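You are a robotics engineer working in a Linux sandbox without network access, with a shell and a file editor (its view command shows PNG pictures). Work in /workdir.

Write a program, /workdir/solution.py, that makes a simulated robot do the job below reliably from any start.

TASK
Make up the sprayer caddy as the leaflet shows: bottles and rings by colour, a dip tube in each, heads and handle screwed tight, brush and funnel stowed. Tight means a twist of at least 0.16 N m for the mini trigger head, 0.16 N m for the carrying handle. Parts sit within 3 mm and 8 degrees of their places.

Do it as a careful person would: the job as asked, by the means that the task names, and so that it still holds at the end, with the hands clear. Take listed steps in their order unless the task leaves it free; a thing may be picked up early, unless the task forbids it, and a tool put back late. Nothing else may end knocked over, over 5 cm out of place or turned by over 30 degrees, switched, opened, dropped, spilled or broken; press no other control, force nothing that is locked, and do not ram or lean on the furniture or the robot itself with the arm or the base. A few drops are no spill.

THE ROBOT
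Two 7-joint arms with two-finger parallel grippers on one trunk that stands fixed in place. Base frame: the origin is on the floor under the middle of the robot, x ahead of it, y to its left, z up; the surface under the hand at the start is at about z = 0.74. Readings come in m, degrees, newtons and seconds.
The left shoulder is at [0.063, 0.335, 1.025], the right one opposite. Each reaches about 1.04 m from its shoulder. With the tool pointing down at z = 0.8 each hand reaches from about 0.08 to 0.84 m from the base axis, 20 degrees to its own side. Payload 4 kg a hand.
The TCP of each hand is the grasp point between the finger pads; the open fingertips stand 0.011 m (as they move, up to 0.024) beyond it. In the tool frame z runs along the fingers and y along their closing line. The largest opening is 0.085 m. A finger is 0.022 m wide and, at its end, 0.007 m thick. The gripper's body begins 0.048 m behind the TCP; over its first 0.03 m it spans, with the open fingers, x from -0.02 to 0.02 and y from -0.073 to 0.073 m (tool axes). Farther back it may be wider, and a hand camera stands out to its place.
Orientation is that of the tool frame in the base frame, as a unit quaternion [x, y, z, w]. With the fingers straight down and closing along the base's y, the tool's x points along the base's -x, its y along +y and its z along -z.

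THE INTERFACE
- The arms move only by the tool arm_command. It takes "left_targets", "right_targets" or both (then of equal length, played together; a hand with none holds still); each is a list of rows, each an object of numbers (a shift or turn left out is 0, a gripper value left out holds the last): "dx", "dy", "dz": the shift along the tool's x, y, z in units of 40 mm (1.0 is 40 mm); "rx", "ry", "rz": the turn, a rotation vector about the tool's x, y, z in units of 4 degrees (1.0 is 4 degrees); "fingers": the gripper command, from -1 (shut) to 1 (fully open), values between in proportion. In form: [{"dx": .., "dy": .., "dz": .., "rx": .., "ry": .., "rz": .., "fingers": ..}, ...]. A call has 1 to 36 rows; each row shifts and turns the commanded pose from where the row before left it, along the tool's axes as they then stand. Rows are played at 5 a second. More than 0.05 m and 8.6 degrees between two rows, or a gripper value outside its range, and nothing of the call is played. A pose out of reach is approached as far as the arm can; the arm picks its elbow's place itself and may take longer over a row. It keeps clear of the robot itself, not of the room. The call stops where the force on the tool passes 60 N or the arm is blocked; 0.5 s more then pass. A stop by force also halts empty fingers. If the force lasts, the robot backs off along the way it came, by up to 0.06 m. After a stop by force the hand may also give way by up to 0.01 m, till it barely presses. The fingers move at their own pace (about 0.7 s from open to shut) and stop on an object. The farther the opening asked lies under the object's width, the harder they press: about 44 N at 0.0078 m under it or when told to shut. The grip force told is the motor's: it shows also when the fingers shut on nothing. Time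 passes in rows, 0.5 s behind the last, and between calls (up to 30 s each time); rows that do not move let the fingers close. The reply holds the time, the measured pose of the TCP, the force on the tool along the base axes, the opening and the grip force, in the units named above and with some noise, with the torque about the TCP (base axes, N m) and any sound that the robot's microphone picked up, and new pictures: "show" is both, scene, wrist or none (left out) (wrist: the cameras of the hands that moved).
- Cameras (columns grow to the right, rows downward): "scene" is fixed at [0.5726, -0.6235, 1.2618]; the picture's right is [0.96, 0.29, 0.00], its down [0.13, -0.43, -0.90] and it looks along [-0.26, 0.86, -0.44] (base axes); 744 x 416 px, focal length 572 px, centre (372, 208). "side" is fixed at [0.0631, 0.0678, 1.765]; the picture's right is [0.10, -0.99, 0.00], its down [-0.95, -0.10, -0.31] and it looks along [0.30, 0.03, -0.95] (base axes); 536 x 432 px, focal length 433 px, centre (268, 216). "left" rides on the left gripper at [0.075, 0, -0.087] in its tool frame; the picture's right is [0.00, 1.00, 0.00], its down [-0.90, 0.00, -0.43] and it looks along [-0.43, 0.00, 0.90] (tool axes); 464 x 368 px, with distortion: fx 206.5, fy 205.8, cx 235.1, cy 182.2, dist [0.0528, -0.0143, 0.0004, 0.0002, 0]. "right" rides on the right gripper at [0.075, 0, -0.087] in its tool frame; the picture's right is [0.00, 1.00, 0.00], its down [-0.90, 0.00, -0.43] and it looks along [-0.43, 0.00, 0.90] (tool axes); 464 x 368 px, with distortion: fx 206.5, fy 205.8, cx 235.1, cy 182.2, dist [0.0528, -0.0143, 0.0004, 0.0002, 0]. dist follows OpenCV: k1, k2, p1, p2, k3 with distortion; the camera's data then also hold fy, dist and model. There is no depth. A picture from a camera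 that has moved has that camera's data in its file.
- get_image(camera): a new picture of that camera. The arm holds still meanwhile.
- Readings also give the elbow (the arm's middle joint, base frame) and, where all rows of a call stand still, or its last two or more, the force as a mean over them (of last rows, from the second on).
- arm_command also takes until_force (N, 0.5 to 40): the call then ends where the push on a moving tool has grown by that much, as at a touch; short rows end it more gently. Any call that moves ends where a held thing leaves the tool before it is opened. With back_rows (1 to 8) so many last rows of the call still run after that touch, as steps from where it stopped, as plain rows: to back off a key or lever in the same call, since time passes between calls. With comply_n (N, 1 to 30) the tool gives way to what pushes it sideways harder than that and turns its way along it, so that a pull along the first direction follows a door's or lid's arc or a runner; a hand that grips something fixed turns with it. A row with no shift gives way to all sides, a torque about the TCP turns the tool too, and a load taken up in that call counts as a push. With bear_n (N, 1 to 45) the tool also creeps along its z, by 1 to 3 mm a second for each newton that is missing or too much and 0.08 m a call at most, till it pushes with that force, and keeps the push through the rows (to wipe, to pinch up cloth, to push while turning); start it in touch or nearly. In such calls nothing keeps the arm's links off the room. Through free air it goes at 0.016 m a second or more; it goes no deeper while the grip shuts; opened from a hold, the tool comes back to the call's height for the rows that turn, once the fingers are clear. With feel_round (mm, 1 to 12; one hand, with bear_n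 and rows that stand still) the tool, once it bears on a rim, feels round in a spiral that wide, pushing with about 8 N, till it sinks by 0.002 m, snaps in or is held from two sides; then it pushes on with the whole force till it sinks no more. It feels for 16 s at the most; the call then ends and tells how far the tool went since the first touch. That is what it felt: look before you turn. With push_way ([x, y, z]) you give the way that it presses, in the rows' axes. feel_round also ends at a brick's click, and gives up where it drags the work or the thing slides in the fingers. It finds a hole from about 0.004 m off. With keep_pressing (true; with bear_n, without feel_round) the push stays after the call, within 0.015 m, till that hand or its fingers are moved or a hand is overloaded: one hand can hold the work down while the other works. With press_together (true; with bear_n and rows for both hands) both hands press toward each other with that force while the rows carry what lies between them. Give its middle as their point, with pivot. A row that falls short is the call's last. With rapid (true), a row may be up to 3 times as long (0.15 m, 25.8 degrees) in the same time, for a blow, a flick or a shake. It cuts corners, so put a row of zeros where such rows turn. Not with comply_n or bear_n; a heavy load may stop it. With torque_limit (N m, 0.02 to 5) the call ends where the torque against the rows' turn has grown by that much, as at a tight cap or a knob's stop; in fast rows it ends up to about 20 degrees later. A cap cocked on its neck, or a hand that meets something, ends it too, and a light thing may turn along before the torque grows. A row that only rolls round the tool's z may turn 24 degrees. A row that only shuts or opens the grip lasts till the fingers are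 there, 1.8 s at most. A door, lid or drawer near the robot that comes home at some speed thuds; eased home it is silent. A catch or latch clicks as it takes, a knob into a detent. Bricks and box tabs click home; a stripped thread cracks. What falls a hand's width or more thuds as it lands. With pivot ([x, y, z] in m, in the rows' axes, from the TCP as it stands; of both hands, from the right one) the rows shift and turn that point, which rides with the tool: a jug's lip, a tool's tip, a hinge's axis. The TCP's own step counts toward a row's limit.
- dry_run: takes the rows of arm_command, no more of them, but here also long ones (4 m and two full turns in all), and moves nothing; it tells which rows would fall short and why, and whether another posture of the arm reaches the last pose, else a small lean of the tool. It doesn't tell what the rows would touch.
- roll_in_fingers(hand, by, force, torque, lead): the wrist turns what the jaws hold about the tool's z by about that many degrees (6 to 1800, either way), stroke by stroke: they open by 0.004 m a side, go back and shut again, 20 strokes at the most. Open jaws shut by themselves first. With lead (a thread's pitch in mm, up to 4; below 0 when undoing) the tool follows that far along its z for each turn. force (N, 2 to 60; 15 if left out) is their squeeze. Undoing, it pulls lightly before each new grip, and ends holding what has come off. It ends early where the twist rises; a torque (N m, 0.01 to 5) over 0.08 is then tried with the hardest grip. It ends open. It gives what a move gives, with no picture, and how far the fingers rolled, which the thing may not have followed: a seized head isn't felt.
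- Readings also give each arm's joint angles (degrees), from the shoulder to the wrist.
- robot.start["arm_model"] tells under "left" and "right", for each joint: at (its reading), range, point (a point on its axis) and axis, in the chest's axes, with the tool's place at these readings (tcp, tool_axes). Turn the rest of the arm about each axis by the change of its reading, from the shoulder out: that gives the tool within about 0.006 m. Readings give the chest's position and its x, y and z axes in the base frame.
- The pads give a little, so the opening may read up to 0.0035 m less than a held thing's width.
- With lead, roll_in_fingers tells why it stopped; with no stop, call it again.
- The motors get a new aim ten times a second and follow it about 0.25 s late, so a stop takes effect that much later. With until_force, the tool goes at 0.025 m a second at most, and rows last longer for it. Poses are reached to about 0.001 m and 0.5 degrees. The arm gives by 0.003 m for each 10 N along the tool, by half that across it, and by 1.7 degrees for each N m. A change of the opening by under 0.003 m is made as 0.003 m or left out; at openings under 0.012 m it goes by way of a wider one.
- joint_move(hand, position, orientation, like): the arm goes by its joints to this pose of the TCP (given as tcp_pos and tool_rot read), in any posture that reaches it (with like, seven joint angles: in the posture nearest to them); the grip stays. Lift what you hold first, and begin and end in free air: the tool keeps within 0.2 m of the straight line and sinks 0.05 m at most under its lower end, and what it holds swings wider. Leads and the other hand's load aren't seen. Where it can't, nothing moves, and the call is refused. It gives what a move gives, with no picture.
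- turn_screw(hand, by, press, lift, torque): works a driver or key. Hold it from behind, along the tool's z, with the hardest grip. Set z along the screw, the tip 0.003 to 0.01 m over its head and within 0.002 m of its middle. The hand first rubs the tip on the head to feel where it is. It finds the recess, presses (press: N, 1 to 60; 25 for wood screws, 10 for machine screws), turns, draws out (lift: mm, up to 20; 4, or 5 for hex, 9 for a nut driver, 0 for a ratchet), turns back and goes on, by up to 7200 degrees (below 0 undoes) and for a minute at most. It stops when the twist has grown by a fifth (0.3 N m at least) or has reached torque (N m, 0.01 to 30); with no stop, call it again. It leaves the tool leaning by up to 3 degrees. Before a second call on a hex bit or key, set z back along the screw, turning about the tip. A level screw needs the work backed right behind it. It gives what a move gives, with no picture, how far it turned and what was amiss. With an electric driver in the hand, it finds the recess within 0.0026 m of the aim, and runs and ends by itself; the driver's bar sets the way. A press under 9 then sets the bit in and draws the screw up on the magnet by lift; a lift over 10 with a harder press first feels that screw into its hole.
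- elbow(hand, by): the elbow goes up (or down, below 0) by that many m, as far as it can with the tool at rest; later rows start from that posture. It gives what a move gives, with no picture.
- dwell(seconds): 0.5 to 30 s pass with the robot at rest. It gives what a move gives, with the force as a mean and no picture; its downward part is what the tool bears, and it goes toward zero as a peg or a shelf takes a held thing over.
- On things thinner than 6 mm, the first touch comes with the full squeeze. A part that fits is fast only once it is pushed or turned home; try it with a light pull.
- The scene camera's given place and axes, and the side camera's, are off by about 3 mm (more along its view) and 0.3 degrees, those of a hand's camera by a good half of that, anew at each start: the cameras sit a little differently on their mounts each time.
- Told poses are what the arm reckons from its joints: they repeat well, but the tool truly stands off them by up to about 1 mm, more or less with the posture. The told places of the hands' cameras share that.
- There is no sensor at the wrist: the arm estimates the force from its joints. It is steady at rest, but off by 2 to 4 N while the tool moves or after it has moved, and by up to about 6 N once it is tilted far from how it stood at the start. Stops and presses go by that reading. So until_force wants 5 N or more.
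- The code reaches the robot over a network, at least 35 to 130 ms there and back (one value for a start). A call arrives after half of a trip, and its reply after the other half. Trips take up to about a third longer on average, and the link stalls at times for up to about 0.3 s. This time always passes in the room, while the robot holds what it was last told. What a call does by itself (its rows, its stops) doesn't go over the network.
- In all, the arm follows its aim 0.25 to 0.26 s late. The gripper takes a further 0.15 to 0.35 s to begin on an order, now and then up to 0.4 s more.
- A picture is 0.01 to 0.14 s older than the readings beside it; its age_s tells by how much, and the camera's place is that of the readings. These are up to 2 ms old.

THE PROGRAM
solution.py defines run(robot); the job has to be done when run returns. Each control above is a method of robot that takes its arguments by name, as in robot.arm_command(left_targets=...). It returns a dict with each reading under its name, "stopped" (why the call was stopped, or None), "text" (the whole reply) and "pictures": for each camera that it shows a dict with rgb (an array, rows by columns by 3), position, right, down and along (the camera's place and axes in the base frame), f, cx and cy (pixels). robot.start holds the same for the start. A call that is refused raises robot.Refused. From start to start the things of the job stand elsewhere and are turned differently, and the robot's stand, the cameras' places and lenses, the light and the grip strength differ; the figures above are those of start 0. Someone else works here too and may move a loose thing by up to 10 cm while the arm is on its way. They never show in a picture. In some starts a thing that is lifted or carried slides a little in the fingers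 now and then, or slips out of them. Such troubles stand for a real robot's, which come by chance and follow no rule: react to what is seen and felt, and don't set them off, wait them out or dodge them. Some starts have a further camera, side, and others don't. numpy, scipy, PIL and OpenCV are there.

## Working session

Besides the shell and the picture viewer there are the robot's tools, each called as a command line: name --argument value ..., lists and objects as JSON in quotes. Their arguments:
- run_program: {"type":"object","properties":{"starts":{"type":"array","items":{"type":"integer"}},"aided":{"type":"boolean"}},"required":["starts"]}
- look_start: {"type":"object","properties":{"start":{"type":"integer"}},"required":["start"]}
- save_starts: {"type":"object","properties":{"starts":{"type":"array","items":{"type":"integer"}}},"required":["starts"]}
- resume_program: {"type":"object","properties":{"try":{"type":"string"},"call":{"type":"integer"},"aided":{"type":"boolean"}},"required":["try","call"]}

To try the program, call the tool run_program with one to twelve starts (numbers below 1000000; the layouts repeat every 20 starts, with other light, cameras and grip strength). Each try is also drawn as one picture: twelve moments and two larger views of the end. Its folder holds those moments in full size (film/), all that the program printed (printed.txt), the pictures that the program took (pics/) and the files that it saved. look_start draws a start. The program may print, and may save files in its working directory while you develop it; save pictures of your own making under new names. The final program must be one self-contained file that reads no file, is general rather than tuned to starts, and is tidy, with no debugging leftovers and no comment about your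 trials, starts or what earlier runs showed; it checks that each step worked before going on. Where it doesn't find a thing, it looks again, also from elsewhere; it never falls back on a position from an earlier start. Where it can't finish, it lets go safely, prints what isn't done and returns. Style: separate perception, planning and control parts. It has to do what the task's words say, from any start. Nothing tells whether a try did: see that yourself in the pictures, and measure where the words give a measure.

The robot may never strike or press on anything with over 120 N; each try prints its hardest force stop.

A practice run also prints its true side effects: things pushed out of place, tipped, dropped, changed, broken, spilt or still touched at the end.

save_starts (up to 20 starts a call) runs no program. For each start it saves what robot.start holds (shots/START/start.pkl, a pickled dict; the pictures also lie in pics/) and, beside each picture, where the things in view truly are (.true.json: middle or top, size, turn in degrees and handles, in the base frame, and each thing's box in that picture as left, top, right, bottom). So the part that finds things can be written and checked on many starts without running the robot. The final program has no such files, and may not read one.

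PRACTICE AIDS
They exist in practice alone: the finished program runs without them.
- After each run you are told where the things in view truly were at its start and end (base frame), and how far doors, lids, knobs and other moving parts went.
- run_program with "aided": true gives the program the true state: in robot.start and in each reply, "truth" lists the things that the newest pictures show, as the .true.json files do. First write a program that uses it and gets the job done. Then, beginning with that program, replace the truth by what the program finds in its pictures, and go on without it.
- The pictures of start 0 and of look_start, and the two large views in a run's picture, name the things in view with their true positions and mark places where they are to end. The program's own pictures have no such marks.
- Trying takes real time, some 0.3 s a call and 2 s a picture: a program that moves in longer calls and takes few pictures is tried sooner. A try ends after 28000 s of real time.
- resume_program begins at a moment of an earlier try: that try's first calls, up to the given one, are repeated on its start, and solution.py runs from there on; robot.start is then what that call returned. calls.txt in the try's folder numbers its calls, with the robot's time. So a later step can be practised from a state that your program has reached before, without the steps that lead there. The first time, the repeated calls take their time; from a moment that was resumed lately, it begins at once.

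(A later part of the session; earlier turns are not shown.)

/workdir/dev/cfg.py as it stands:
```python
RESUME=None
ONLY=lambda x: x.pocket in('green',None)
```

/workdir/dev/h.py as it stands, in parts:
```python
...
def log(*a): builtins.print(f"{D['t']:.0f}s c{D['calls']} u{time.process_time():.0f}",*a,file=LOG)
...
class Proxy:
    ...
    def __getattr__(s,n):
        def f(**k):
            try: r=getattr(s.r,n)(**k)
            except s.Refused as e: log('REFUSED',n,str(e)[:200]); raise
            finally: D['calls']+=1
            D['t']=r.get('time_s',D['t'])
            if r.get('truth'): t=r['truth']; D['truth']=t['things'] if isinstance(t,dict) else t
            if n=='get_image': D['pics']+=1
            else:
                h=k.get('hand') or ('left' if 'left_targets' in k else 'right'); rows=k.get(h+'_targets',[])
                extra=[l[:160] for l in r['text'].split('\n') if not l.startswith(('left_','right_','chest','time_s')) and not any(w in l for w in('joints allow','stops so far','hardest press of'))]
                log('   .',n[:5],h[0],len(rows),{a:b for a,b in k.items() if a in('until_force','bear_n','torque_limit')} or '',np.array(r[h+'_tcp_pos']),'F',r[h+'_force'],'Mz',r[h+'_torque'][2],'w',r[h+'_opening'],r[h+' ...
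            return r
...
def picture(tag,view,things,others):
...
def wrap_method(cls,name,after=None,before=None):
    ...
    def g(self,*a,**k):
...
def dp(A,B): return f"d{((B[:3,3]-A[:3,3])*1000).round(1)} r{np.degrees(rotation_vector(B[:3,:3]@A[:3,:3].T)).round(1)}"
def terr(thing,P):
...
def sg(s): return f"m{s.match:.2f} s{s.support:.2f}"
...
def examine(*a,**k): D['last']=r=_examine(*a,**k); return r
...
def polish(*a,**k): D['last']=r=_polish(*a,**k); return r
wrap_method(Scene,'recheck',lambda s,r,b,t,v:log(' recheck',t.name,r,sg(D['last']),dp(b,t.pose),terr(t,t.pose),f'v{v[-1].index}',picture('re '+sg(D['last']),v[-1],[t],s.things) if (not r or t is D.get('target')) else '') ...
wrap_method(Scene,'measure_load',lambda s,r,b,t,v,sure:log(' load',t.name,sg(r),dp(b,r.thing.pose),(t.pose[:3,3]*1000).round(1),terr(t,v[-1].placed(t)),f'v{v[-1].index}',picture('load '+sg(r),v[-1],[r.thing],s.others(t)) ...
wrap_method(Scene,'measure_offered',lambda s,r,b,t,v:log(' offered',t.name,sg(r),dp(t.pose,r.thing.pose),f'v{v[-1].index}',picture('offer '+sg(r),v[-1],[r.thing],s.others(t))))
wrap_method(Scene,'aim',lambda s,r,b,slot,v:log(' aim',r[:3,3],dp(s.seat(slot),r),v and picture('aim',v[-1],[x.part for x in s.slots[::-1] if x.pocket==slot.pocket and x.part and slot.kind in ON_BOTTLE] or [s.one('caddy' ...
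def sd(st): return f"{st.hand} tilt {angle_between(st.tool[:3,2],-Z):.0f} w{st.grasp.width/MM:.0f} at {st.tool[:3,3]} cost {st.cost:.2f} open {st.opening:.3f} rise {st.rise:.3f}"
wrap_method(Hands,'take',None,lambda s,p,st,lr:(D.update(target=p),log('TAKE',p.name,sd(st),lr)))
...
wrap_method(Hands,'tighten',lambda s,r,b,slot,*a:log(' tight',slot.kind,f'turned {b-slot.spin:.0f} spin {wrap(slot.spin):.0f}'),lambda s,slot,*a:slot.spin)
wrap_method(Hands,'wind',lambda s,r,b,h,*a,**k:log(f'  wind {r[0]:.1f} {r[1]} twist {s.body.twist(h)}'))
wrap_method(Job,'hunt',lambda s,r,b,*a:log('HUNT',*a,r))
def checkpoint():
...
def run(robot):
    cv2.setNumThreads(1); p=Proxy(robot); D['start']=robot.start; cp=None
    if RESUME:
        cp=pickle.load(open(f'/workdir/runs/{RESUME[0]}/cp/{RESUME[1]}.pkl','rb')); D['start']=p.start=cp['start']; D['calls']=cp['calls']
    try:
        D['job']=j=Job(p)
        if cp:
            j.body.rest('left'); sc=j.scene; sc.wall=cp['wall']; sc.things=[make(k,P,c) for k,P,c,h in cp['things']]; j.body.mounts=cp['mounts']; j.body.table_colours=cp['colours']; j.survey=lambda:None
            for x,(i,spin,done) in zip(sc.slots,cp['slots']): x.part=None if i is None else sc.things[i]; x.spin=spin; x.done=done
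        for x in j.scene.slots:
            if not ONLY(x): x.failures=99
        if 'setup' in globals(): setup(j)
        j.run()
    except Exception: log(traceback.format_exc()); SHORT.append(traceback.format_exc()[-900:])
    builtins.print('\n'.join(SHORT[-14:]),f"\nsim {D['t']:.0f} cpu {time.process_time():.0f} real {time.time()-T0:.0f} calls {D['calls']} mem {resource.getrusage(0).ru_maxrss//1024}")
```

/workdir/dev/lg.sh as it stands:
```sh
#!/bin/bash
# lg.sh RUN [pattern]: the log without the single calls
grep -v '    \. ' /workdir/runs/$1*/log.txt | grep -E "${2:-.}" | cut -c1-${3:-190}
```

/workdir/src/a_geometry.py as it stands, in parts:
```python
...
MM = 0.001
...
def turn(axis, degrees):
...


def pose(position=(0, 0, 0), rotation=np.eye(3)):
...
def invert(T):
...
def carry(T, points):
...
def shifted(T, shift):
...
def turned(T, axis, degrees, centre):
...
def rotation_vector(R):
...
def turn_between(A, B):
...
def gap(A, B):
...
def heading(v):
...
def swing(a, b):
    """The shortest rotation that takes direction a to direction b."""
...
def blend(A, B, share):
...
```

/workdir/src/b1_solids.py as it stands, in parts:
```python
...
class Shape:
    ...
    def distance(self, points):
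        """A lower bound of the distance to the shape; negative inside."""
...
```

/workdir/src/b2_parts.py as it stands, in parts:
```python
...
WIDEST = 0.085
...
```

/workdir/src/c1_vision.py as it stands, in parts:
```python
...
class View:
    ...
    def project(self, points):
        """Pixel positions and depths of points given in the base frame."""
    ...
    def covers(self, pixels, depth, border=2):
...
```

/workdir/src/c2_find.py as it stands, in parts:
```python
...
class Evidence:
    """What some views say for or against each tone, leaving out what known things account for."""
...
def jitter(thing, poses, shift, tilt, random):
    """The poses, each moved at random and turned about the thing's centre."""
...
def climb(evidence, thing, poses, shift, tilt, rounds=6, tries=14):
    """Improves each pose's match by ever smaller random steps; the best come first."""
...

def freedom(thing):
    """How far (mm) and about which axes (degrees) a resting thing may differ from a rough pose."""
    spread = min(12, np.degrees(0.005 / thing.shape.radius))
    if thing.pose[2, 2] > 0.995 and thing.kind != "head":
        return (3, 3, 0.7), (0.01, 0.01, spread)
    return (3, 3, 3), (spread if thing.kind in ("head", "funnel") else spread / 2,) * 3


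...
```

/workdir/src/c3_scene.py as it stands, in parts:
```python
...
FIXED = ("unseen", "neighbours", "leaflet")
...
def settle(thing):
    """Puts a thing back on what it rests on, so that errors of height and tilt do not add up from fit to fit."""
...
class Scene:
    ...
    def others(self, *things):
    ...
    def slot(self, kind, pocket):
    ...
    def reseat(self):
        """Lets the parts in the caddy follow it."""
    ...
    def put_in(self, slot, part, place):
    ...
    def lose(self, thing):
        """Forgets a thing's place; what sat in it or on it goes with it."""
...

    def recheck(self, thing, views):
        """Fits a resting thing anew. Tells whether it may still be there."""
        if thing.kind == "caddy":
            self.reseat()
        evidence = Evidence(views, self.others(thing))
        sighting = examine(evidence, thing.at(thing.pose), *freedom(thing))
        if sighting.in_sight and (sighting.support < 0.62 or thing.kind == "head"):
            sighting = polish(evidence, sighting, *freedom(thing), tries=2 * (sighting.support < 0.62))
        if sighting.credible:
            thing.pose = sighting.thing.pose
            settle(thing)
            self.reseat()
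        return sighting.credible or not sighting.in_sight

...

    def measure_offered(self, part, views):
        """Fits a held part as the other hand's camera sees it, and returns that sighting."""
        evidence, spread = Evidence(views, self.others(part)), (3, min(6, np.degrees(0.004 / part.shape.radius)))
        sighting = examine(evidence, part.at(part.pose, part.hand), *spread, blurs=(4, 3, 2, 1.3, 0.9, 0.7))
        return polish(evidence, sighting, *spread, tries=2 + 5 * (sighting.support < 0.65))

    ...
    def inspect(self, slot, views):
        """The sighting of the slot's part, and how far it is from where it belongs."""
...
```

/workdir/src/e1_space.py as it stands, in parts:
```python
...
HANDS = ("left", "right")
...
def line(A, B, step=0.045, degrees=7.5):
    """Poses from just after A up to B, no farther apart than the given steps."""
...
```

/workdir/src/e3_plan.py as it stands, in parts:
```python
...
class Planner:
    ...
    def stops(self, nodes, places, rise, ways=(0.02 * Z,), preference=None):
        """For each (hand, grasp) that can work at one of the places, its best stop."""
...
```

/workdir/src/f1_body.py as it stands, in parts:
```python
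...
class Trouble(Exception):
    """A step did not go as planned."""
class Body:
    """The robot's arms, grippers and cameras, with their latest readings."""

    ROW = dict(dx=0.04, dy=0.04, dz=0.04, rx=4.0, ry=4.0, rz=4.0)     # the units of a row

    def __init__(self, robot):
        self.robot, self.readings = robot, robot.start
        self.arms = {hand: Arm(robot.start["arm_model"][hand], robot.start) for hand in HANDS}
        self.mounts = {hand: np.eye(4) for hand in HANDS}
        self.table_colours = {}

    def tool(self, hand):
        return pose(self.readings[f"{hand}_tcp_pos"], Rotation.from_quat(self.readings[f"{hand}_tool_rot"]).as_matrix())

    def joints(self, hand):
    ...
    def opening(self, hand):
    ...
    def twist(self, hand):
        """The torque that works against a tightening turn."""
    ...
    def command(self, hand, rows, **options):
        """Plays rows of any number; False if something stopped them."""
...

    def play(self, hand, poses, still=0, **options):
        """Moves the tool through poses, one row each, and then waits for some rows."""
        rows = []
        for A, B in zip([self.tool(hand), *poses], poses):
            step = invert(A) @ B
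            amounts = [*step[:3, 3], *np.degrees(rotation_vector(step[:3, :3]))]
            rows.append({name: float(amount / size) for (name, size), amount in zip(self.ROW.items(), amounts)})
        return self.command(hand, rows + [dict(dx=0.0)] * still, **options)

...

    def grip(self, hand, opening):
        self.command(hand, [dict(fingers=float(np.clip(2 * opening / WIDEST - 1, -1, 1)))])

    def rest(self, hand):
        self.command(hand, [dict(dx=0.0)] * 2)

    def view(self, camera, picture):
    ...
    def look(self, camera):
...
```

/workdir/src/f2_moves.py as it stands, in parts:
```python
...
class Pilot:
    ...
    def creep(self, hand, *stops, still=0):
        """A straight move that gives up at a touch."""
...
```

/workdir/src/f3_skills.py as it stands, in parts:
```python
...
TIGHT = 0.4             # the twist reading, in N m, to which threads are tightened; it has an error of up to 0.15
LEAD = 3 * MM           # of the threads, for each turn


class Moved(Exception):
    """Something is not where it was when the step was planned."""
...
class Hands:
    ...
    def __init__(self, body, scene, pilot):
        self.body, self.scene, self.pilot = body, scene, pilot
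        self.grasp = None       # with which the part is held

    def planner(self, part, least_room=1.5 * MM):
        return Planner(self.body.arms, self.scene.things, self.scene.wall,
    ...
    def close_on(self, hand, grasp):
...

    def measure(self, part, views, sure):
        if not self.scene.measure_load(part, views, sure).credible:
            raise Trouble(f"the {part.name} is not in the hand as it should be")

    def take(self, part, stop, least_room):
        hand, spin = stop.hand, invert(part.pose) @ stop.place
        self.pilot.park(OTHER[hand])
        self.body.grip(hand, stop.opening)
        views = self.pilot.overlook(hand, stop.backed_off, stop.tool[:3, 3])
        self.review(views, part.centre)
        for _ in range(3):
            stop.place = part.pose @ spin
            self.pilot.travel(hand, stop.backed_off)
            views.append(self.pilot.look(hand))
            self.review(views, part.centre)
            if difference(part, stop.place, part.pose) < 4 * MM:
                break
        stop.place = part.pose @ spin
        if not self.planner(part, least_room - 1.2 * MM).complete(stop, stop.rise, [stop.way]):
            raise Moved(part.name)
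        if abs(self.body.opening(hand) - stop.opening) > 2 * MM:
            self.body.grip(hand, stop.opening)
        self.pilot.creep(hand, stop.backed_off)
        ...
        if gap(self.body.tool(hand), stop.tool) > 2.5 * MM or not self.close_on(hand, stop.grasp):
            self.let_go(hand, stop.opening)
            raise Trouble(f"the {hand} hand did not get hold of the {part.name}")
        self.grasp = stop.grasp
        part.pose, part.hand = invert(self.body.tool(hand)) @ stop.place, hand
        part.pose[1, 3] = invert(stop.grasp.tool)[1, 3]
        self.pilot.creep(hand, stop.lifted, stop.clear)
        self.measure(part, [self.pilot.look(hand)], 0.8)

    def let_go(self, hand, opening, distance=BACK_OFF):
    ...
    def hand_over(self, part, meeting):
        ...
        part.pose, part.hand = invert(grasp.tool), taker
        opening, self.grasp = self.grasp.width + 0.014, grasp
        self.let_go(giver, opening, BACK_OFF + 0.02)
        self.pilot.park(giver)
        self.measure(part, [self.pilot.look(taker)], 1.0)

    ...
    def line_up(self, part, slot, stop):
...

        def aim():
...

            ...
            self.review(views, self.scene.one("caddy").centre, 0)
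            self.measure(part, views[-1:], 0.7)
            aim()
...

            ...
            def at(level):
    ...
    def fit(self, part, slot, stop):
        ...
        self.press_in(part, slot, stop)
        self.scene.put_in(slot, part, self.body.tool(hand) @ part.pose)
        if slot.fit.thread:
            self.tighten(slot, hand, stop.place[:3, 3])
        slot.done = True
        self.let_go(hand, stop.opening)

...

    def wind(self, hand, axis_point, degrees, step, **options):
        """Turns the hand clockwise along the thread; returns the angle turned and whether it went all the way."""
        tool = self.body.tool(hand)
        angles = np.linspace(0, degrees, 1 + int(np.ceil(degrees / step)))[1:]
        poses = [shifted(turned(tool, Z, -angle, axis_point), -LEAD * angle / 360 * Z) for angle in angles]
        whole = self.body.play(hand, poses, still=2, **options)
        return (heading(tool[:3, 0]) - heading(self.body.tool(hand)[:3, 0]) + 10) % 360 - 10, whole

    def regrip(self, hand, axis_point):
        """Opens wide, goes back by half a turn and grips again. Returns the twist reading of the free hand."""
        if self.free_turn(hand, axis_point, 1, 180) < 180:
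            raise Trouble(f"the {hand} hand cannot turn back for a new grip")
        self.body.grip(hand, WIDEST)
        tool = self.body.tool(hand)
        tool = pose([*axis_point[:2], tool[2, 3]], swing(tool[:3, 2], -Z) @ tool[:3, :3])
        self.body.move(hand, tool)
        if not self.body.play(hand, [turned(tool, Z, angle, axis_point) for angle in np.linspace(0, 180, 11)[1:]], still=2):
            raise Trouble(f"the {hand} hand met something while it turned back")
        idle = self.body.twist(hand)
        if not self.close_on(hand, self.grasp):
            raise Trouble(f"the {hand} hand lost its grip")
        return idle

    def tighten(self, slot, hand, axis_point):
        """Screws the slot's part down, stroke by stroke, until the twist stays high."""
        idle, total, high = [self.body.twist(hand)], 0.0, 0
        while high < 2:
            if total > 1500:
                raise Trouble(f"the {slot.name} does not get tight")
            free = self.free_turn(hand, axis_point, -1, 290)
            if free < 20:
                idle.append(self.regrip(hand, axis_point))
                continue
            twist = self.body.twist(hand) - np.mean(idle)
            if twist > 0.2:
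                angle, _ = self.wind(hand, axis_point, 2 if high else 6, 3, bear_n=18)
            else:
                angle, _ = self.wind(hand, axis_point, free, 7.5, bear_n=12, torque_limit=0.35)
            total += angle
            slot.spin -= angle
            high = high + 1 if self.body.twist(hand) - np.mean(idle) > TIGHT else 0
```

```bash
cd /workdir && python3 - <<'E'
import re
def sub(f,a,b,n=1):
    s=open(f).read(); assert s.count(a)>=1,(f,a); open(f,'w').write(s.replace(a,b) if n==0 else s.replace(a,b,n))
f='src/f1_body.py'
sub(f,'''    ROW = dict(dx=0.04, dy=0.04, dz=0.04, rx=4.0, ry=4.0, rz=4.0)     # the units of a row
''','''    ROW = dict(dx=0.04, dy=0.04, dz=0.04, rx=4.0, ry=4.0, rz=4.0)     # the units of a row
    GIVE = 0.33 * MM                                                   # of the arm along the tool, for each newton
''')
sub(f,'''        self.table_colours = {}
''','''        self.aims = {hand: self.tool(hand) for hand in HANDS}
        self.table_colours = {}
''')
s=open(f).read()
a=s.index('    def play(self'); b=s.index('    def grip(self')
s=s[:a]+'''    def track(self, hand, goal, pressing=False):
        """Keeps track of the commanded pose, from which the next rows count. The arm stands a little off it."""
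        tool = self.tool(hand)
        if pressing:
            self.aims[hand] = pose([*goal[:2, 3], tool[2, 3] - self.GIVE * self.readings[f"{hand}_force"][2]],
                                   turn(Z, heading(tool[:3, 0]) - heading(goal[:3, 0])) @ goal[:3, :3])
        elif self.readings["stopped"] or gap(goal, tool) > 1.5 * MM or turn_between(goal, tool) > 1:
            self.aims[hand] = tool
        else:
            self.aims[hand] = blend(goal, tool, 0.3)

    def play(self, hand, poses, still=0, **options):
        """Moves the tool through poses, one row each, and then waits for some rows."""
        rows, poses = [], [self.aims[hand], *poses]
        for A, B in zip(poses, poses[1:]):
            step = invert(A) @ B
            amounts = [*step[:3, 3], *np.degrees(rotation_vector(step[:3, :3]))]
            rows.append({name: float(amount / size) for (name, size), amount in zip(self.ROW.items(), amounts)})
        arrived = self.command(hand, rows + [dict(dx=0.0)] * still, **options)
        self.track(hand, poses[-1], "bear_n" in options)
        return arrived

    def move(self, hand, *stops, step=0.045, **options):
        """Moves the tool in straight lines through the stops."""
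        poses = [T for A, B in zip([self.aims[hand], *stops], stops) for T in line(A, B, step)]
        return self.play(hand, poses, **options)

    def move_joints(self, hand, leg):
        goal = leg.poses[-1]
        try:
            self.readings = self.robot.joint_move(hand=hand, position=goal[:3, 3].tolist(), like=leg.joints.tolist(),
                                                  orientation=Rotation.from_matrix(goal[:3, :3]).as_quat().tolist())
        except self.robot.Refused:
            return self.move(hand, *leg.poses)
        self.track(hand, goal)
        return not self.readings["stopped"]

'''+s[b:]
s=s.replace('''        self.command(hand, [dict(dx=0.0)] * 2)
''','''        self.play(hand, [], still=2)
''')
open(f,'w').write(s)

f='src/f3_skills.py'
s=open(f).read()
a=s.index('    def wind(self')
s=s[:a]+'''    def wind(self, hand, axis_point, degrees, step, **options):
        """Turns the hand clockwise along the thread; returns the angle turned."""
        aim, before = self.body.aims[hand], heading(self.body.tool(hand)[:3, 0])
        angles = np.linspace(0, degrees, 1 + int(np.ceil(degrees / step)))[1:]
        poses = [shifted(turned(aim, Z, -angle, axis_point), -LEAD * angle / 360 * Z) for angle in angles]
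        self.body.play(hand, poses, still=2, **options)
        return (before - heading(self.body.tool(hand)[:3, 0]) + 10) % 360 - 10

    def regrip(self, hand, axis_point):
        """Opens wide, goes back by half a turn and grips again. Returns the twist reading of the free hand."""
        if self.free_turn(hand, axis_point, 1, 180) < 180:
            raise Trouble(f"the {hand} hand cannot turn back for a new grip")
        tool = self.body.tool(hand)
        self.body.move(hand, pose([*self.body.aims[hand][:2, 3], tool[2, 3]], tool[:3, :3]))
        self.body.grip(hand, WIDEST)
        tool = pose([*axis_point[:2], tool[2, 3]], swing(tool[:3, 2], -Z) @ tool[:3, :3])
        if not self.body.play(hand, [turned(tool, Z, angle, axis_point) for angle in np.linspace(0, 180, 24)], still=2):
            raise Trouble(f"the {hand} hand met something while it turned back")
        idle = self.body.twist(hand)
        if not self.close_on(hand, self.grasp):
            raise Trouble(f"the {hand} hand lost its grip")
        return idle

    def tighten(self, slot, hand, axis_point):
        """Screws the slot's part down, stroke by stroke, until the twist stays high."""
        idle, total, high = [self.body.twist(hand)], 0.0, 0
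        while high < 2:
            if total > 1500:
                raise Trouble(f"the {slot.name} does not get tight")
            free = self.free_turn(hand, axis_point, -1, 250)
            if free < 20:
                idle.append(self.regrip(hand, axis_point))
                continue
            if self.body.twist(hand) - np.mean(idle) > 0.2:
                angle = self.wind(hand, axis_point, 2 if high else 6, 3, bear_n=18)
            elif total < 650:
                angle = self.wind(hand, axis_point, min(free, 660 - total), 7.5, bear_n=12, torque_limit=0.35)
            else:
                angle = self.wind(hand, axis_point, min(free, 20), 4, bear_n=15, torque_limit=0.35)
            total += angle
            slot.spin -= angle
            high = high + 1 if self.body.twist(hand) - np.mean(idle) > TIGHT else 0
'''
s=s.replace('''        self.scene.put_in(slot, part, self.body.tool(hand) @ part.pose)
        if slot.fit.thread:
            self.tighten(slot, hand, stop.place[:3, 3])
''','''        place = self.body.tool(hand) @ part.pose
        self.scene.put_in(slot, part, place)
        if slot.fit.thread:
            self.tighten(slot, hand, place[:3, 3])
''')
s=s.replace('''        self.let_go(hand, stop.opening)

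    def free_turn''','''        self.let_go(hand, stop.opening)
        self.scene.inspect(slot, [self.pilot.look(hand)])

    def free_turn''')
open(f,'w').write(s)

f='src/c2_find.py'
sub(f,'''def freedom(thing):
    """How far (mm) and about which axes (degrees) a resting thing may differ from a rough pose."""
    spread = min(12, np.degrees(0.005 / thing.shape.radius))
    if thing.pose[2, 2] > 0.995 and thing.kind != "head":''','''def stands(thing):
    return thing.pose[2, 2] > 0.9999


def freedom(thing):
    """How far (mm) and about which axes (degrees) a resting thing may differ from a rough pose."""
    spread = min(12, np.degrees(0.005 / thing.shape.radius))
    if stands(thing):''')
f='src/c3_scene.py'
s=open(f).read()
a=s.index('    def recheck(self'); b=s.index('    def measure_offered')
s=s[:a]+'''    def recheck(self, thing, views, near):
        """Tells whether a resting thing may still be there. Good views of it, or a clear shift, correct its pose."""
        if thing.kind == "caddy":
            self.reseat()
        evidence = Evidence(views, self.others(thing))
        trusted = near and (stands(thing) or len(views) > 1)
        sighting = examine(evidence, thing.at(thing.pose), *freedom(thing))
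        if sighting.in_sight and (sighting.support < 0.62 or (trusted and thing.kind == "head")):
            sighting = polish(evidence, sighting, *freedom(thing), tries=2 * (sighting.support < 0.62))
        if sighting.credible and (trusted or np.linalg.norm((sighting.thing.centre - thing.centre)[:2]) > 5 * MM):
            thing.pose = sighting.thing.pose
            settle(thing)
            self.reseat()
        return sighting.credible or not sighting.in_sight

    def review(self, views, focus, reach=0.05):
        """Fits the things round a point anew and glances at the others; those that have gone are lost and returned."""
        gone = []
        for thing in self.others(*self.seated):
            if thing.hand or thing.kind in FIXED:
                continue
            near = thing.shape.distance(carry(invert(thing.pose), [focus]))[0] <= reach
            if not near:
                if len(views) > 1 or thing.kind in ("tube", "brush") or not views[0].covers(*views[0].project(thing.centre), 10):
                    continue
                match, seen = Evidence(views, self.others(thing)).match(thing, thing.pose[None])
                if seen[0] < 0.4 or match[0] > -0.25:
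                    continue
            if not self.recheck(thing, views, near):
                gone.append(thing)
        for thing in gone:
            self.lose(thing)
        return gone

    def measure_load(self, part, views, taken, spread):
        """Fits a held part in its hand. It is near the pose in which it was taken, unless it has slid since."""
        evidence = Evidence(views, self.others(part))
        best = examine(evidence, part.at(taken, part.hand), *spread, blurs=(2, 1.3, 0.9, 0.7))
        spread = (4, 0.5, 4), (1, 8, 2)
        slid = examine(evidence, part.at(part.pose, part.hand), *spread)
        if max(best.support, slid.support) < 0.62:
            starts = jitter(part, np.repeat([part.pose], 6, axis=0), (5, 0.5, 5), (1, 15, 3), np.random.default_rng(3))
            for T in climb(evidence, part, starts, *spread)[:3]:
                slid = max(slid, examine(evidence, part.at(T, part.hand), *spread), key=lambda sighting: sighting.quality)
        if slid.quality > best.quality + 0.04:
            best = slid
        if best.credible:
            part.pose = best.thing.pose
        return best

'''+s[b:]
open(f,'w').write(s)
f='src/f3_skills.py'
sub(f,'''        self.grasp = None       # with which the part is held
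''','''        self.grasp = None       # with which the part is held
        self.taken = None       # its pose in the hand when the fingers closed, and how well that is known
''')
sub(f,'''    def measure(self, part, views, sure):
        if not self.scene.measure_load(part, views, sure).credible:''','''    def measure(self, part, view):
        if not self.scene.measure_load(part, [view], *self.taken).credible:''')
sub(f,'''        self.pilot.creep(hand, stop.lifted, stop.clear)
        self.measure(part, [self.pilot.look(hand)], 0.8)
''','''        self.taken = part.pose, SURE if stop.place[2, 2] > 0.9999 else UNSURE
        self.pilot.creep(hand, stop.lifted, stop.clear)
        self.measure(part, self.pilot.look(hand))
''')
sub(f,'''        opening, self.grasp = self.grasp.width + 0.014, grasp
''','''        opening, self.grasp, self.taken = self.grasp.width + 0.014, grasp, (part.pose, UNSURE)
''')
sub(f,"self.measure(part, [self.pilot.look(taker)], 1.0)","self.measure(part, self.pilot.look(taker))")
sub(f,"self.measure(part, [self.pilot.look(hand)], 0.8)","self.measure(part, self.pilot.look(hand))")
sub(f,"self.measure(part, views[-1:], 0.7)","self.measure(part, views[-1])")
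sub(f,'''LEAD = 3 * MM           # of the threads, for each turn
''','''LEAD = 3 * MM           # of the threads, for each turn
SURE = (0.7, 0.4, 0.25), (0.3, 0.8, 0.5)      # how well (mm, degrees) the pose in the hand of a part that stood is known
UNSURE = (1.2, 0.4, 1.0), (0.7, 3.0, 1.5)     # and that of one that lay or was handed over
''')
f='dev/h.py'
sub(f,"lambda s,r,b,t,v:log(' recheck'","lambda s,r,b,t,v,near:log(' recheck'")
sub(f,"lambda s,t,v:t.pose.copy())","lambda s,t,v,near:t.pose.copy())")
sub(f,"lambda s,r,b,t,v,sure:log(' load'","lambda s,r,b,t,v,tk,sp:log(' load'")
sub(f,"lambda s,t,v,sure:t.pose.copy())","lambda s,t,v,tk,sp:tk.copy())")
sub(f,"log(f'  wind {r[0]:.1f} {r[1]} twist {s.body.twist(h)}')","log(f'  wind {r:.1f} twist {s.body.twist(h)} w{s.body.opening(h)}')")
sub(f,"def sd(st)","wrap_method(Scene,'inspect',lambda s,r,b,slot,v:log(' inspect',slot.name,sg(r[0]),dp(slot.part.pose,r[0].thing.pose),terr(slot.part,slot.part.pose),f'v{v[-1].index}',picture('insp '+sg(r[0]),v[-1],[r[0].thing],s.others(slot.part))))\ndef sd(st)")
sub(f,"np.array(r[h+'_tcp_pos']),'F'","np.array(r[h+'_tcp_pos']),'F'")
sub(f,"wrap_method(Job,'hunt'","wrap_method(Body,'track',None,lambda s,h,g,*a:log('    . off',((s.tool(h)[:3,3]-g[:3,3])*1000).round(1)) if gap(s.tool(h),g)>.0012 else 0)\nwrap_method(Job,'hunt'")
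sub(f,"j.body.rest('left');","j.body.readings=robot.start; j.body.aims={h:j.body.tool(h) for h in HANDS};")
E
echo "RESUME=('019_start2',119)
ONLY=lambda x: x.pocket in('green',None)" > dev/cfg.py; python3 dev/mk.py h.py
```

```text
(no output)
```

resume_program --try "019_start2" --call 119 --aided true

```text
start 2: the program ran to its end; ended at 639 s after 206 calls; force stops 0; side effects: none; picture: runs/022_start2/film.png
truly, at the start (base frame, m): sprayer caddy middle [0.566, 0.142, 0.765], turned -79.0 degrees; blue square bottle middle [0.4, 0.456, 0.79], turned 164.0 degrees; blue neck ring middle [0.391, 0.126, 0.744], turned -143.0 degrees; dip tube middle [0.631, -0.158, 0.799], turned 88.0 degrees; red square bottle middle [0.41, 0.189, 0.79], turned 13.0 degrees; red neck ring middle [0.368, 0.352, 0.744], turned 9.0 degrees; dip tube middle [0.595, -0.156, 0.799], turned 88.0 degrees; yellow square bottle middle [0.507, 0.294, 0.79], turned -71.0 degrees; yellow neck ring middle [0.34, 0.062, 0.744], turned -150.0 degrees; dip tube middle [0.559, -0.155, 0.799], turned 88.0 degrees; green square bottle middle [0.491, 0.405, 0.79], turned 136.0 degrees; green neck ring middle [0.34, 0.19, 0.744], turned -21.0 degrees; dip tube middle [0.523, -0.154, 0.799], turned 88.0 degrees; neck brush middle [0.483, -0.153, 0.798], turned 88.0 degrees; mini funnel middle [0.395, -0.143, 0.772], turned -2.0 degrees; mini trigger head middle [0.62, -0.037, 0.761], turned -113.0 degrees
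truly, at the end (base frame, m): sprayer caddy middle [0.566, 0.142, 0.765], turned -79.0 degrees; blue square bottle middle [0.4, 0.456, 0.79], turned 164.0 degrees; blue neck ring middle [0.391, 0.126, 0.744], turned -143.0 degrees; dip tube middle [0.631, -0.158, 0.799], turned 88.0 degrees; red square bottle middle [0.41, 0.189, 0.79], turned 13.0 degrees; red neck ring middle [0.368, 0.352, 0.744], turned 9.0 degrees; dip tube middle [0.595, -0.156, 0.799], turned 88.0 degrees; yellow square bottle middle [0.507, 0.294, 0.79], turned -71.0 degrees; yellow neck ring middle [0.34, 0.062, 0.744], turned -150.0 degrees; dip tube middle [0.559, -0.155, 0.799], turned 88.0 degrees; green square bottle middle [0.712, 0.393, 0.768], turned 19.0 degrees; green neck ring middle [0.679, 0.38, 0.772], turned -82.0 degrees; dip tube middle [0.696, 0.388, 0.766], turned -43.0 degrees; neck brush middle [0.631, 0.155, 0.796], turned 116.0 degrees; mini funnel middle [0.503, 0.13, 0.778], turned 41.0 degrees; mini trigger head middle [0.62, -0.037, 0.761], turned -113.0 degrees
297s Trouble: the right hand lost its grip.
299s Trouble: no way to take and fit the head at the green pocket.
306s Trouble: no way to take and fit the head at the green pocket.
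312s Trouble: no way to take and fit the head at the green pocket.
319s Trouble: no way to take and fit the head at the green pocket.
325s Trouble: no way to take and fit the head at the green pocket.
351s Trouble: the right hand was held up on its way.
379s Trouble: the right hand met something on its way.
422s Not where it was: handle.
469s Trouble: the right hand did not get hold of the handle.
483s Not where it was: handle.
514s Trouble: the left hand did not get hold of the handle.
542s Trouble: the left hand did not get hold of the handle.
638s Not done: bottle at the yellow pocket, bottle at the red pocket, bottle at the blue pocket, ring at the yellow pocket, ring at the red pocket, ring at the blue pocket, tube at the yellow pocket, tube at the red pocket, tube at the blue pocket, head at the green pocket, head at the yellow pocket, head at the red pocket, head at the blue pocket, handle. 
sim 638 cpu 63 real 985 calls 325 mem 126
```

```bash
cd /workdir; sed -n '/FIT head/,/Trouble: no way/p' runs/022_start2/log.txt | cut -c1-200 | head -90
```

```text
241s c135 u2 FIT head at the green pocket right tilt 1 w18 at [0.525  0.083  0.8947] cost 0.00 open 0.032 rise 0.025
242s c136 u3    . arm_c r 3  [ 0.4632 -0.0255  0.9228] F [-1.1, -0.5, -2.6] Mz 0.03 w 0.018 26.5 q [ 29  34 -14  85   8  63  48]
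248s c137 u3    . joint r 0  [0.6033 0.0772 0.9597] F [-1.3, -0.3, -2.4] Mz -0.09 w 0.018 23.1 q [ 37  59   1  26   0  94 139]
249s c138 u3    . arm_c r 2  [0.6034 0.0771 0.9596] F [-1.5, -0.4, -2.3] Mz -0.09 w 0.018 23.5 q [ 37  59   1  26   0  94 139]
249s c139 u3  recheck caddy True m0.36 s0.70 d[-0.4  1.4  0. ] r[-0. -0.  0.] truth-est [ 0.4 -0.9  0. ] tilt 0 v5 
249s c139 u3  recheck head True m-0.20 s0.65 d[0. 0. 0.] r[0. 0. 0.]  v5 
249s c139 u3  aim [0.5267 0.0843 0.842 ] d[0.6 0.1 0. ] r[0. 0. 0.] ov5
250s c140 u3    . arm_c r 2  [0.5247 0.0844 0.9399] F [1.2, -0.9, -0.7] Mz -0.11 w 0.018 23.7 q [ 42  48   0  54   1  78 134]
252s c141 u3    . arm_c r 2 {'until_force': 12.0} [0.5251 0.0844 0.9211] F [-0.7, -0.5, -0.7] Mz 0.1 w 0.018 23.5 q [ 42  48   0  56   1  75 134]
253s c142 u3    . arm_c r 2  [0.525  0.0843 0.9216] F [-0.9, -0.4, -0.6] Mz 0.1 w 0.018 23.5 q [ 42  48   0  56   1  75 134]
253s c143 u3  recheck caddy True m0.39 s0.71 d[-0.1  0.   0. ] r[ 0. -0.  0.] truth-est [ 0.5 -0.9  0. ] tilt 0 v6 
253s c143 u3  load head m-0.19 s0.66 d[-0.6  0.8 -0.1] r[-0.1  0.5 -0.2] [-0.6  0.8 52.9]  v6 ov6
253s c143 u3  aim [0.5268 0.0843 0.842 ] d[0.7 0.  0. ] r[0. 0. 0.] ov7
254s c144 u3    . arm_c r 1 {'until_force': 12.0} [0.5262 0.0839 0.9168] F [-1.1, -0.1, -1.1] Mz 0.03 w 0.018 22.8 q [ 42  49   0  55   1  76 134]
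258s c145 u3    . arm_c r 19 {'until_force': 7.0} [0.5258 0.0838 0.8958] F [-1.1, -0.7, 5.2] Mz 0.07 w 0.018 23.4 q [ 42  50   1  57   0  73 134]
258s c145 u3     . off [ 0.1 -0.   3.9]
258s c145 u3  in: head calls 2 d[ 0.1 -0.   0.9] r[-0.1 -0.  -0.1] seat [0.5268 0.0843 0.842 ]
266s c146 u3    . arm_c r 36 {'bear_n': 12, 'torque_limit': 0.35} [0.5281 0.0827 0.8931] F [-2.0, -0.7, 11.1] Mz 0.04 w 0.018 23.2 q [ 60  55  47  59 -38  79 -95]
266s c146 u3   wind 249.8 twist 0.04 w0.018
269s c147 u3    . arm_c r 12 {'bear_n': 12, 'torque_limit': 0.35} [0.5267 0.0835 0.892 ] F [-3.5, -1.4, 13.1] Mz -0.01 w 0.018 22.7 q [  64   58   58   60  -46   82 -160]
269s c147 u3     . off [0.4 0.3 3.1]
269s c147 u3   wind 70.1 twist -0.01 w0.018
270s c148 u3    . arm_c r 1  [0.5266 0.0835 0.8922] F [-3.3, -1.7, 6.9] Mz -0.01 w 0.018 23.2 q [  64   58   58   60  -46   82 -160]
272s c149 u3    . arm_c r 1  [0.5266 0.0833 0.8922] F [-1.8, -0.7, 0.3] Mz -0.03 w 0.0852 0.0 q [  64   58   58   60  -46   82 -160]
278s c150 u4    . arm_c r 26  [0.5264 0.0841 0.8883] F [-0.1, -1.4, 1.0] Mz -0.04 w 0.0852 0.1 q [ 51  51  22  58 -18  74   4]
278s c150 u4     . off [-0.5 -0.  -3.7]
281s c151 u4    . arm_c r 1  [0.5269 0.0844 0.8892] F [-0.5, -1.3, 4.3] Mz -0.01 w 0.018 23.5 q [ 51  51  22  58 -17  74   4]
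287s c152 u4    . arm_c r 26 {'bear_n': 12, 'torque_limit': 0.35} [0.5286 0.0845 0.8873] F [-2.6, -1.6, 12.5] Mz 0.0 w 0.018 23.1 q [  62   58   54   58  -44   82 -162]
287s c152 u4     . off [1.2 0.3 0.5]
287s c152 u4   wind 180.3 twist 0.0 w0.018
288s c153 u4    . arm_c r 1  [0.5285 0.0845 0.8875] F [-1.7, -1.3, 6.7] Mz -0.09 w 0.018 23.7 q [  62   58   54   58  -44   82 -162]
290s c154 u4    . arm_c r 1  [0.5284 0.0845 0.8872] F [-0.5, -0.8, -0.3] Mz 0.04 w 0.0852 0.1 q [  62   58   54   58  -44   82 -162]
295s c155 u4    . arm_c r 26  [0.5268 0.0845 0.8837] F [-1.3, -0.2, -0.9] Mz -0.08 w 0.0852 0.0 q [ 48  51  16  58 -13  73   2]
295s c155 u4     . off [-0.1  0.4 -3.6]
297s c156 u4    . arm_c r 1  [0.5268 0.0845 0.8836] F [-1.4, -0.3, -0.9] Mz -0.06 w 0.0236 38.7 q [ 48  51  16  58 -13  73   2]
297s c156 u4 PRINT Trouble: the right hand lost its grip.
298s c157 u4    . arm_c l 2  [0.56   0.344  1.4203] F [1.0, -0.6, 3.3] Mz -0.01 w 0.0559 0.1 q [-1  0  2 56 -3 74  3]
299s c158 u4    . arm_c r 2  [0.5268 0.0845 0.8836] F [-1.2, -0.2, -1.0] Mz -0.06 w 0.0236 38.9 q [ 48  51  16  58 -13  73   2]
299s c158 u8 PRINT Trouble: no way to take and fit the head at the green pocket.
```

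View /workdir/runs/022_start2/film.png

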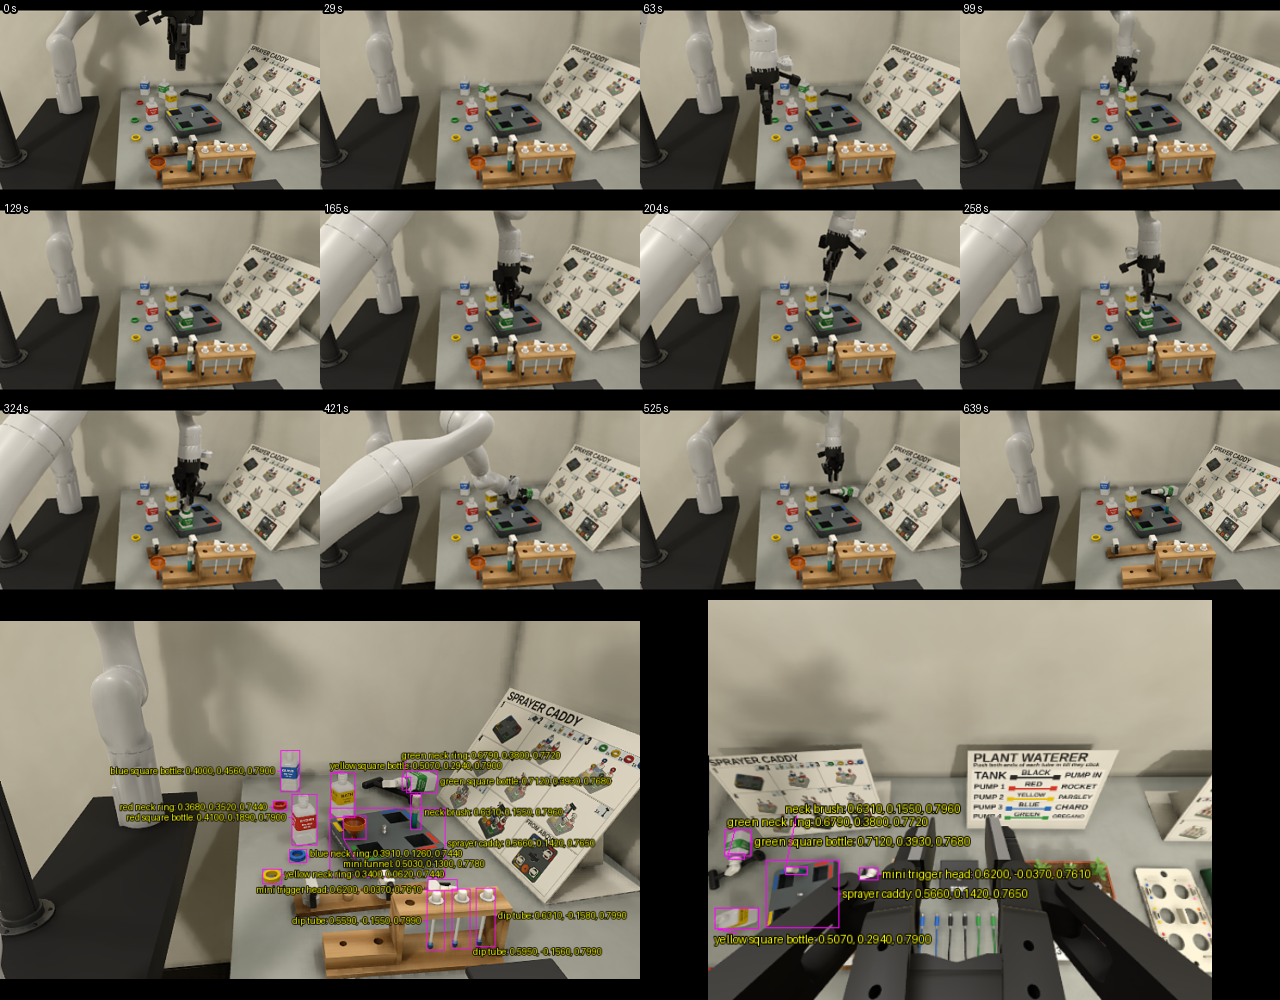

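```bash
cd /workdir && dev/lg.sh 022 . 200 | sed -n '/TAKE handle/,$p' | grep -v "recheck" | head -60; sed -n '/FIT funnel/,/DONE funnel/p' runs/022_start2/log.txt | cut -c1-170 | tail -12;  sed -n '/FIT brush/,/DONE brush/p' runs/022_start2/log.txt | cut -c1-170 | tail -9
```

```text
332s c168 u30 TAKE handle right tilt 59 w14 at [0.6547 0.3536 0.7672] cost 1.80 open 0.022 rise 0.016 -0.001
351s c173 u31 PRINT Trouble: the right hand was held up on its way.
353s c175 u35 TAKE handle right tilt 59 w14 at [0.6547 0.3536 0.7672] cost 1.90 open 0.022 rise 0.016 -0.001
360s c180 u35 REFUSED joint_move it found no way there; nothing moved
379s c184 u35 PRINT Trouble: the right hand met something on its way.
381s c186 u39 TAKE handle right tilt 59 w14 at [0.6547 0.3536 0.7672] cost 1.71 open 0.022 rise 0.016 -0.001
422s c196 u39 PRINT Not where it was: handle.
443s c208 u40 search handle m0.28 s0.67 True [0.6301 0.3683 0.7572] tilt 93  ov11
443s c208 u40 HUNT handle None True
443s c208 u41 TAKE handle right tilt 34 w14 at [0.639  0.3376 0.7729] cost 1.14 open 0.022 rise 0.016 0.0015
469s c224 u41 PRINT Trouble: the right hand did not get hold of the handle.
471s c226 u42 TAKE handle right tilt 33 w14 at [0.6373 0.34   0.7745] cost 0.88 open 0.028 rise 0.016 0.0015
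483s c236 u43 PRINT Not where it was: handle.
483s c236 u49 TAKE handle left tilt 5 w14 at [0.6353 0.3833 0.7759] cost 0.09 open 0.028 rise 0.016 -0.001
514s c248 u49 PRINT Trouble: the left hand did not get hold of the handle.
516s c250 u57 TAKE handle left tilt 6 w14 at [0.6344 0.3833 0.7745] cost 0.00 open 0.028 rise 0.016 -0.001
542s c264 u58 PRINT Trouble: the left hand did not get hold of the handle.
544s c266 u59 TAKE funnel left tilt 1 w44 at [ 0.3956 -0.1437  0.8172] cost 0.05 open 0.058 rise 0.016 0.0015
569s c281 u59  load funnel m0.03 s0.82 d[ 0.8 -0.3  0.4] r[-0.3 -0.1  0. ] [ 1.1 -0.3 76.9] truth-est [ 1.3 -0.3  0. ] tilt 0 v26 ov25
569s c281 u59 FIT funnel left tilt 0 w44 at [0.5033 0.1296 0.8319] cost 0.00 open 0.058 rise 0.026
572s c284 u60  aim [0.5014 0.1287 0.745 ] d[0. 0. 0.] r[0. 0. 0.] ov26
581s c289 u60  load funnel m0.08 s0.72 d[-0.3 -0.6  0.1] r[-0.5 -0.8 -0. ] [-0.1 -0.6 76.7] truth-est [ 1.9 -0.3 -0.2] tilt 1 v28 ov27
581s c289 u60  aim [0.5015 0.1292 0.745 ] d[0. 0. 0.] r[0. 0. 0.] ov28
586s c291 u60  in: funnel calls 2 d[-0.1  0.9 -0.2] r[-0.1  0.2 -0.3] seat [0.5015 0.1292 0.755 ]
591s c295 u60  inspect funnel m0.48 s0.87 d[-0.1 -0.1  0.3] r[-0.5 -0.3  1.3] truth-est [1.5 0.8 1. ] tilt 0 v29 ov29
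591s c295 u60 DONE funnel
591s c295 u60 CHECKPOINT 295
591s c295 u62 TAKE brush left tilt 0 w15 at [ 0.4843 -0.1531  0.8525] cost 0.11 open 0.029 rise 0.032 0.0015
612s c310 u62  load brush m-0.50 s0.76 d[-0.5  0.3  0.1] r[-0.  -0.7  0. ] [ -0.6   0.3 104.3] truth-est [-0.   0.2 -0.2] tilt 0 v32 ov32
612s c310 u62 FIT brush left tilt 1 w15 at [0.6285 0.1536 0.8623] cost 0.00 open 0.029 rise 0.023
617s c314 u62  aim [0.6296 0.1538 0.746 ] d[0. 0. 0.] r[0. 0. 0.] ov33
625s c318 u62  load brush m-0.27 s0.73 d[-1.6  0.3 -0. ] r[-0.  -1.3  0. ] [ -1.7   0.3 104.2] truth-est [ 0.7  1.1 -0.4] tilt 1 v34 ov34
625s c318 u62  aim [0.6296 0.1539 0.746 ] d[0. 0. 0.] r[0. 0. 0.] ov35
630s c320 u62  in: brush calls 2 d[0.3 0.1 0.4] r[0.  0.2 0. ] seat [0.6296 0.1539 0.758 ]
635s c324 u63  inspect brush m0.31 s0.85 d[ 0.3 -0.   2.4] r[-0.7  0.9 -0.1] truth-est [1.4 1.1 0. ] tilt 0 v35 ov36
635s c324 u63 DONE brush
635s c324 u63 CHECKPOINT 324
638s c325 u63 PRINT Not done: bottle at the yellow pocket, bottle at the red pocket, bottle at the blue pocket, ring at the yellow pocket, ring at the red pocket, ring at the blue pocket, tube at the 
581s c288 u60    . arm_c l 2  [0.5021 0.1279 0.8599] F [1.2, -1.6, 0.3] Mz 0.17 w 0.0437 22.7 q [  22   36   -4   94    3   51 -113]
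581s c289 u60  recheck caddy True m0.56 s0.89 d[0.1 0.6 0. ] r[ 0. -0.  0.] truth-est [1.7 0.6 0. ] tilt 0 v28 
581s c289 u60  load funnel m0.08 s0.72 d[-0.3 -0.6  0.1] r[-0.5 -0.8 -0. ] [-0.1 -0.6 76.7] truth-est [ 1.9 -0.3 -0.2] tilt 1 v28 ov27
581s c289 u60  aim [0.5015 0.1292 0.745 ] d[0. 0. 0.] r[0. 0. 0.] ov28
582s c290 u60    . arm_c l 1 {'until_force': 12.0} [0.5034 0.1284 0.8547] F [1.1, 0.3, -2.1] Mz 0.07 w 0.0437 23.1 q [  22   36   -4   93    3   51 -113]
586s c291 u60    . arm_c l 15 {'until_force': 7.0} [0.5025 0.1292 0.8315] F [0.3, 0.1, -0.3] Mz 0.23 w 0.0437 23.1 q [  21   38   -5   95    4   48 -114]
586s c291 u60  in: funnel calls 2 d[-0.1  0.9 -0.2] r[-0.1  0.2 -0.3] seat [0.5015 0.1292 0.755 ]
587s c292 u60    . arm_c l 1  [0.5025 0.1292 0.8315] F [0.4, 0.1, -0.2] Mz 0.23 w 0.0588 0.0 q [  21   38   -5   95    4   48 -114]
590s c293 u60    . arm_c l 5 {'until_force': 12.0} [0.5028 0.1286 0.8765] F [-2.0, -0.4, 0.1] Mz -0.23 w 0.0588 0.0 q [  21   35   -5   92    4   55 -113]
591s c294 u60    . arm_c l 2  [0.5028 0.1287 0.8765] F [-1.9, -0.5, 0.1] Mz -0.23 w 0.0588 0.1 q [  21   35   -5   92    4   55 -113]
591s c295 u60  inspect funnel m0.48 s0.87 d[-0.1 -0.1  0.3] r[-0.5 -0.3  1.3] truth-est [1.5 0.8 1. ] tilt 0 v29 ov29
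591s c295 u60 DONE funnel
625s c318 u62  aim [0.6296 0.1539 0.746 ] d[0. 0. 0.] r[0. 0. 0.] ov35
626s c319 u62    . arm_c l 1 {'until_force': 12.0} [0.6292 0.1532 0.8822] F [-0.8, -0.9, 1.7] Mz 0.19 w 0.0149 31.1 q [ 18  46   1  67   0  66 -43]
630s c320 u62    . arm_c l 15 {'until_force': 7.0} [0.6293 0.1538 0.8626] F [0.3, -1.3, -0.7] Mz 0.22 w 0.0149 31.1 q [ 18  47   1  68   0  63 -43]
630s c320 u62  in: brush calls 2 d[0.3 0.1 0.4] r[0.  0.2 0. ] seat [0.6296 0.1539 0.758 ]
631s c321 u62    . arm_c l 1  [0.6293 0.1538 0.8627] F [0.3, -1.2, -0.4] Mz 0.22 w 0.0283 0.1 q [ 18  47   1  68   0  63 -43]
634s c322 u63    . arm_c l 5 {'until_force': 12.0} [0.6289 0.1538 0.9081] F [-0.2, -0.1, -0.4] Mz -0.06 w 0.0283 0.1 q [ 18  45   1  65   0  70 -43]
635s c323 u63    . arm_c l 2  [0.6289 0.1538 0.908 ] F [-0.2, 0.0, -0.6] Mz -0.06 w 0.0283 0.1 q [ 18  45   1  65   0  70 -43]
635s c324 u63  inspect brush m0.31 s0.85 d[ 0.3 -0.   2.4] r[-0.7  0.9 -0.1] truth-est [1.4 1.1 0. ] tilt 0 v35 ov36
635s c324 u63 DONE brush
```

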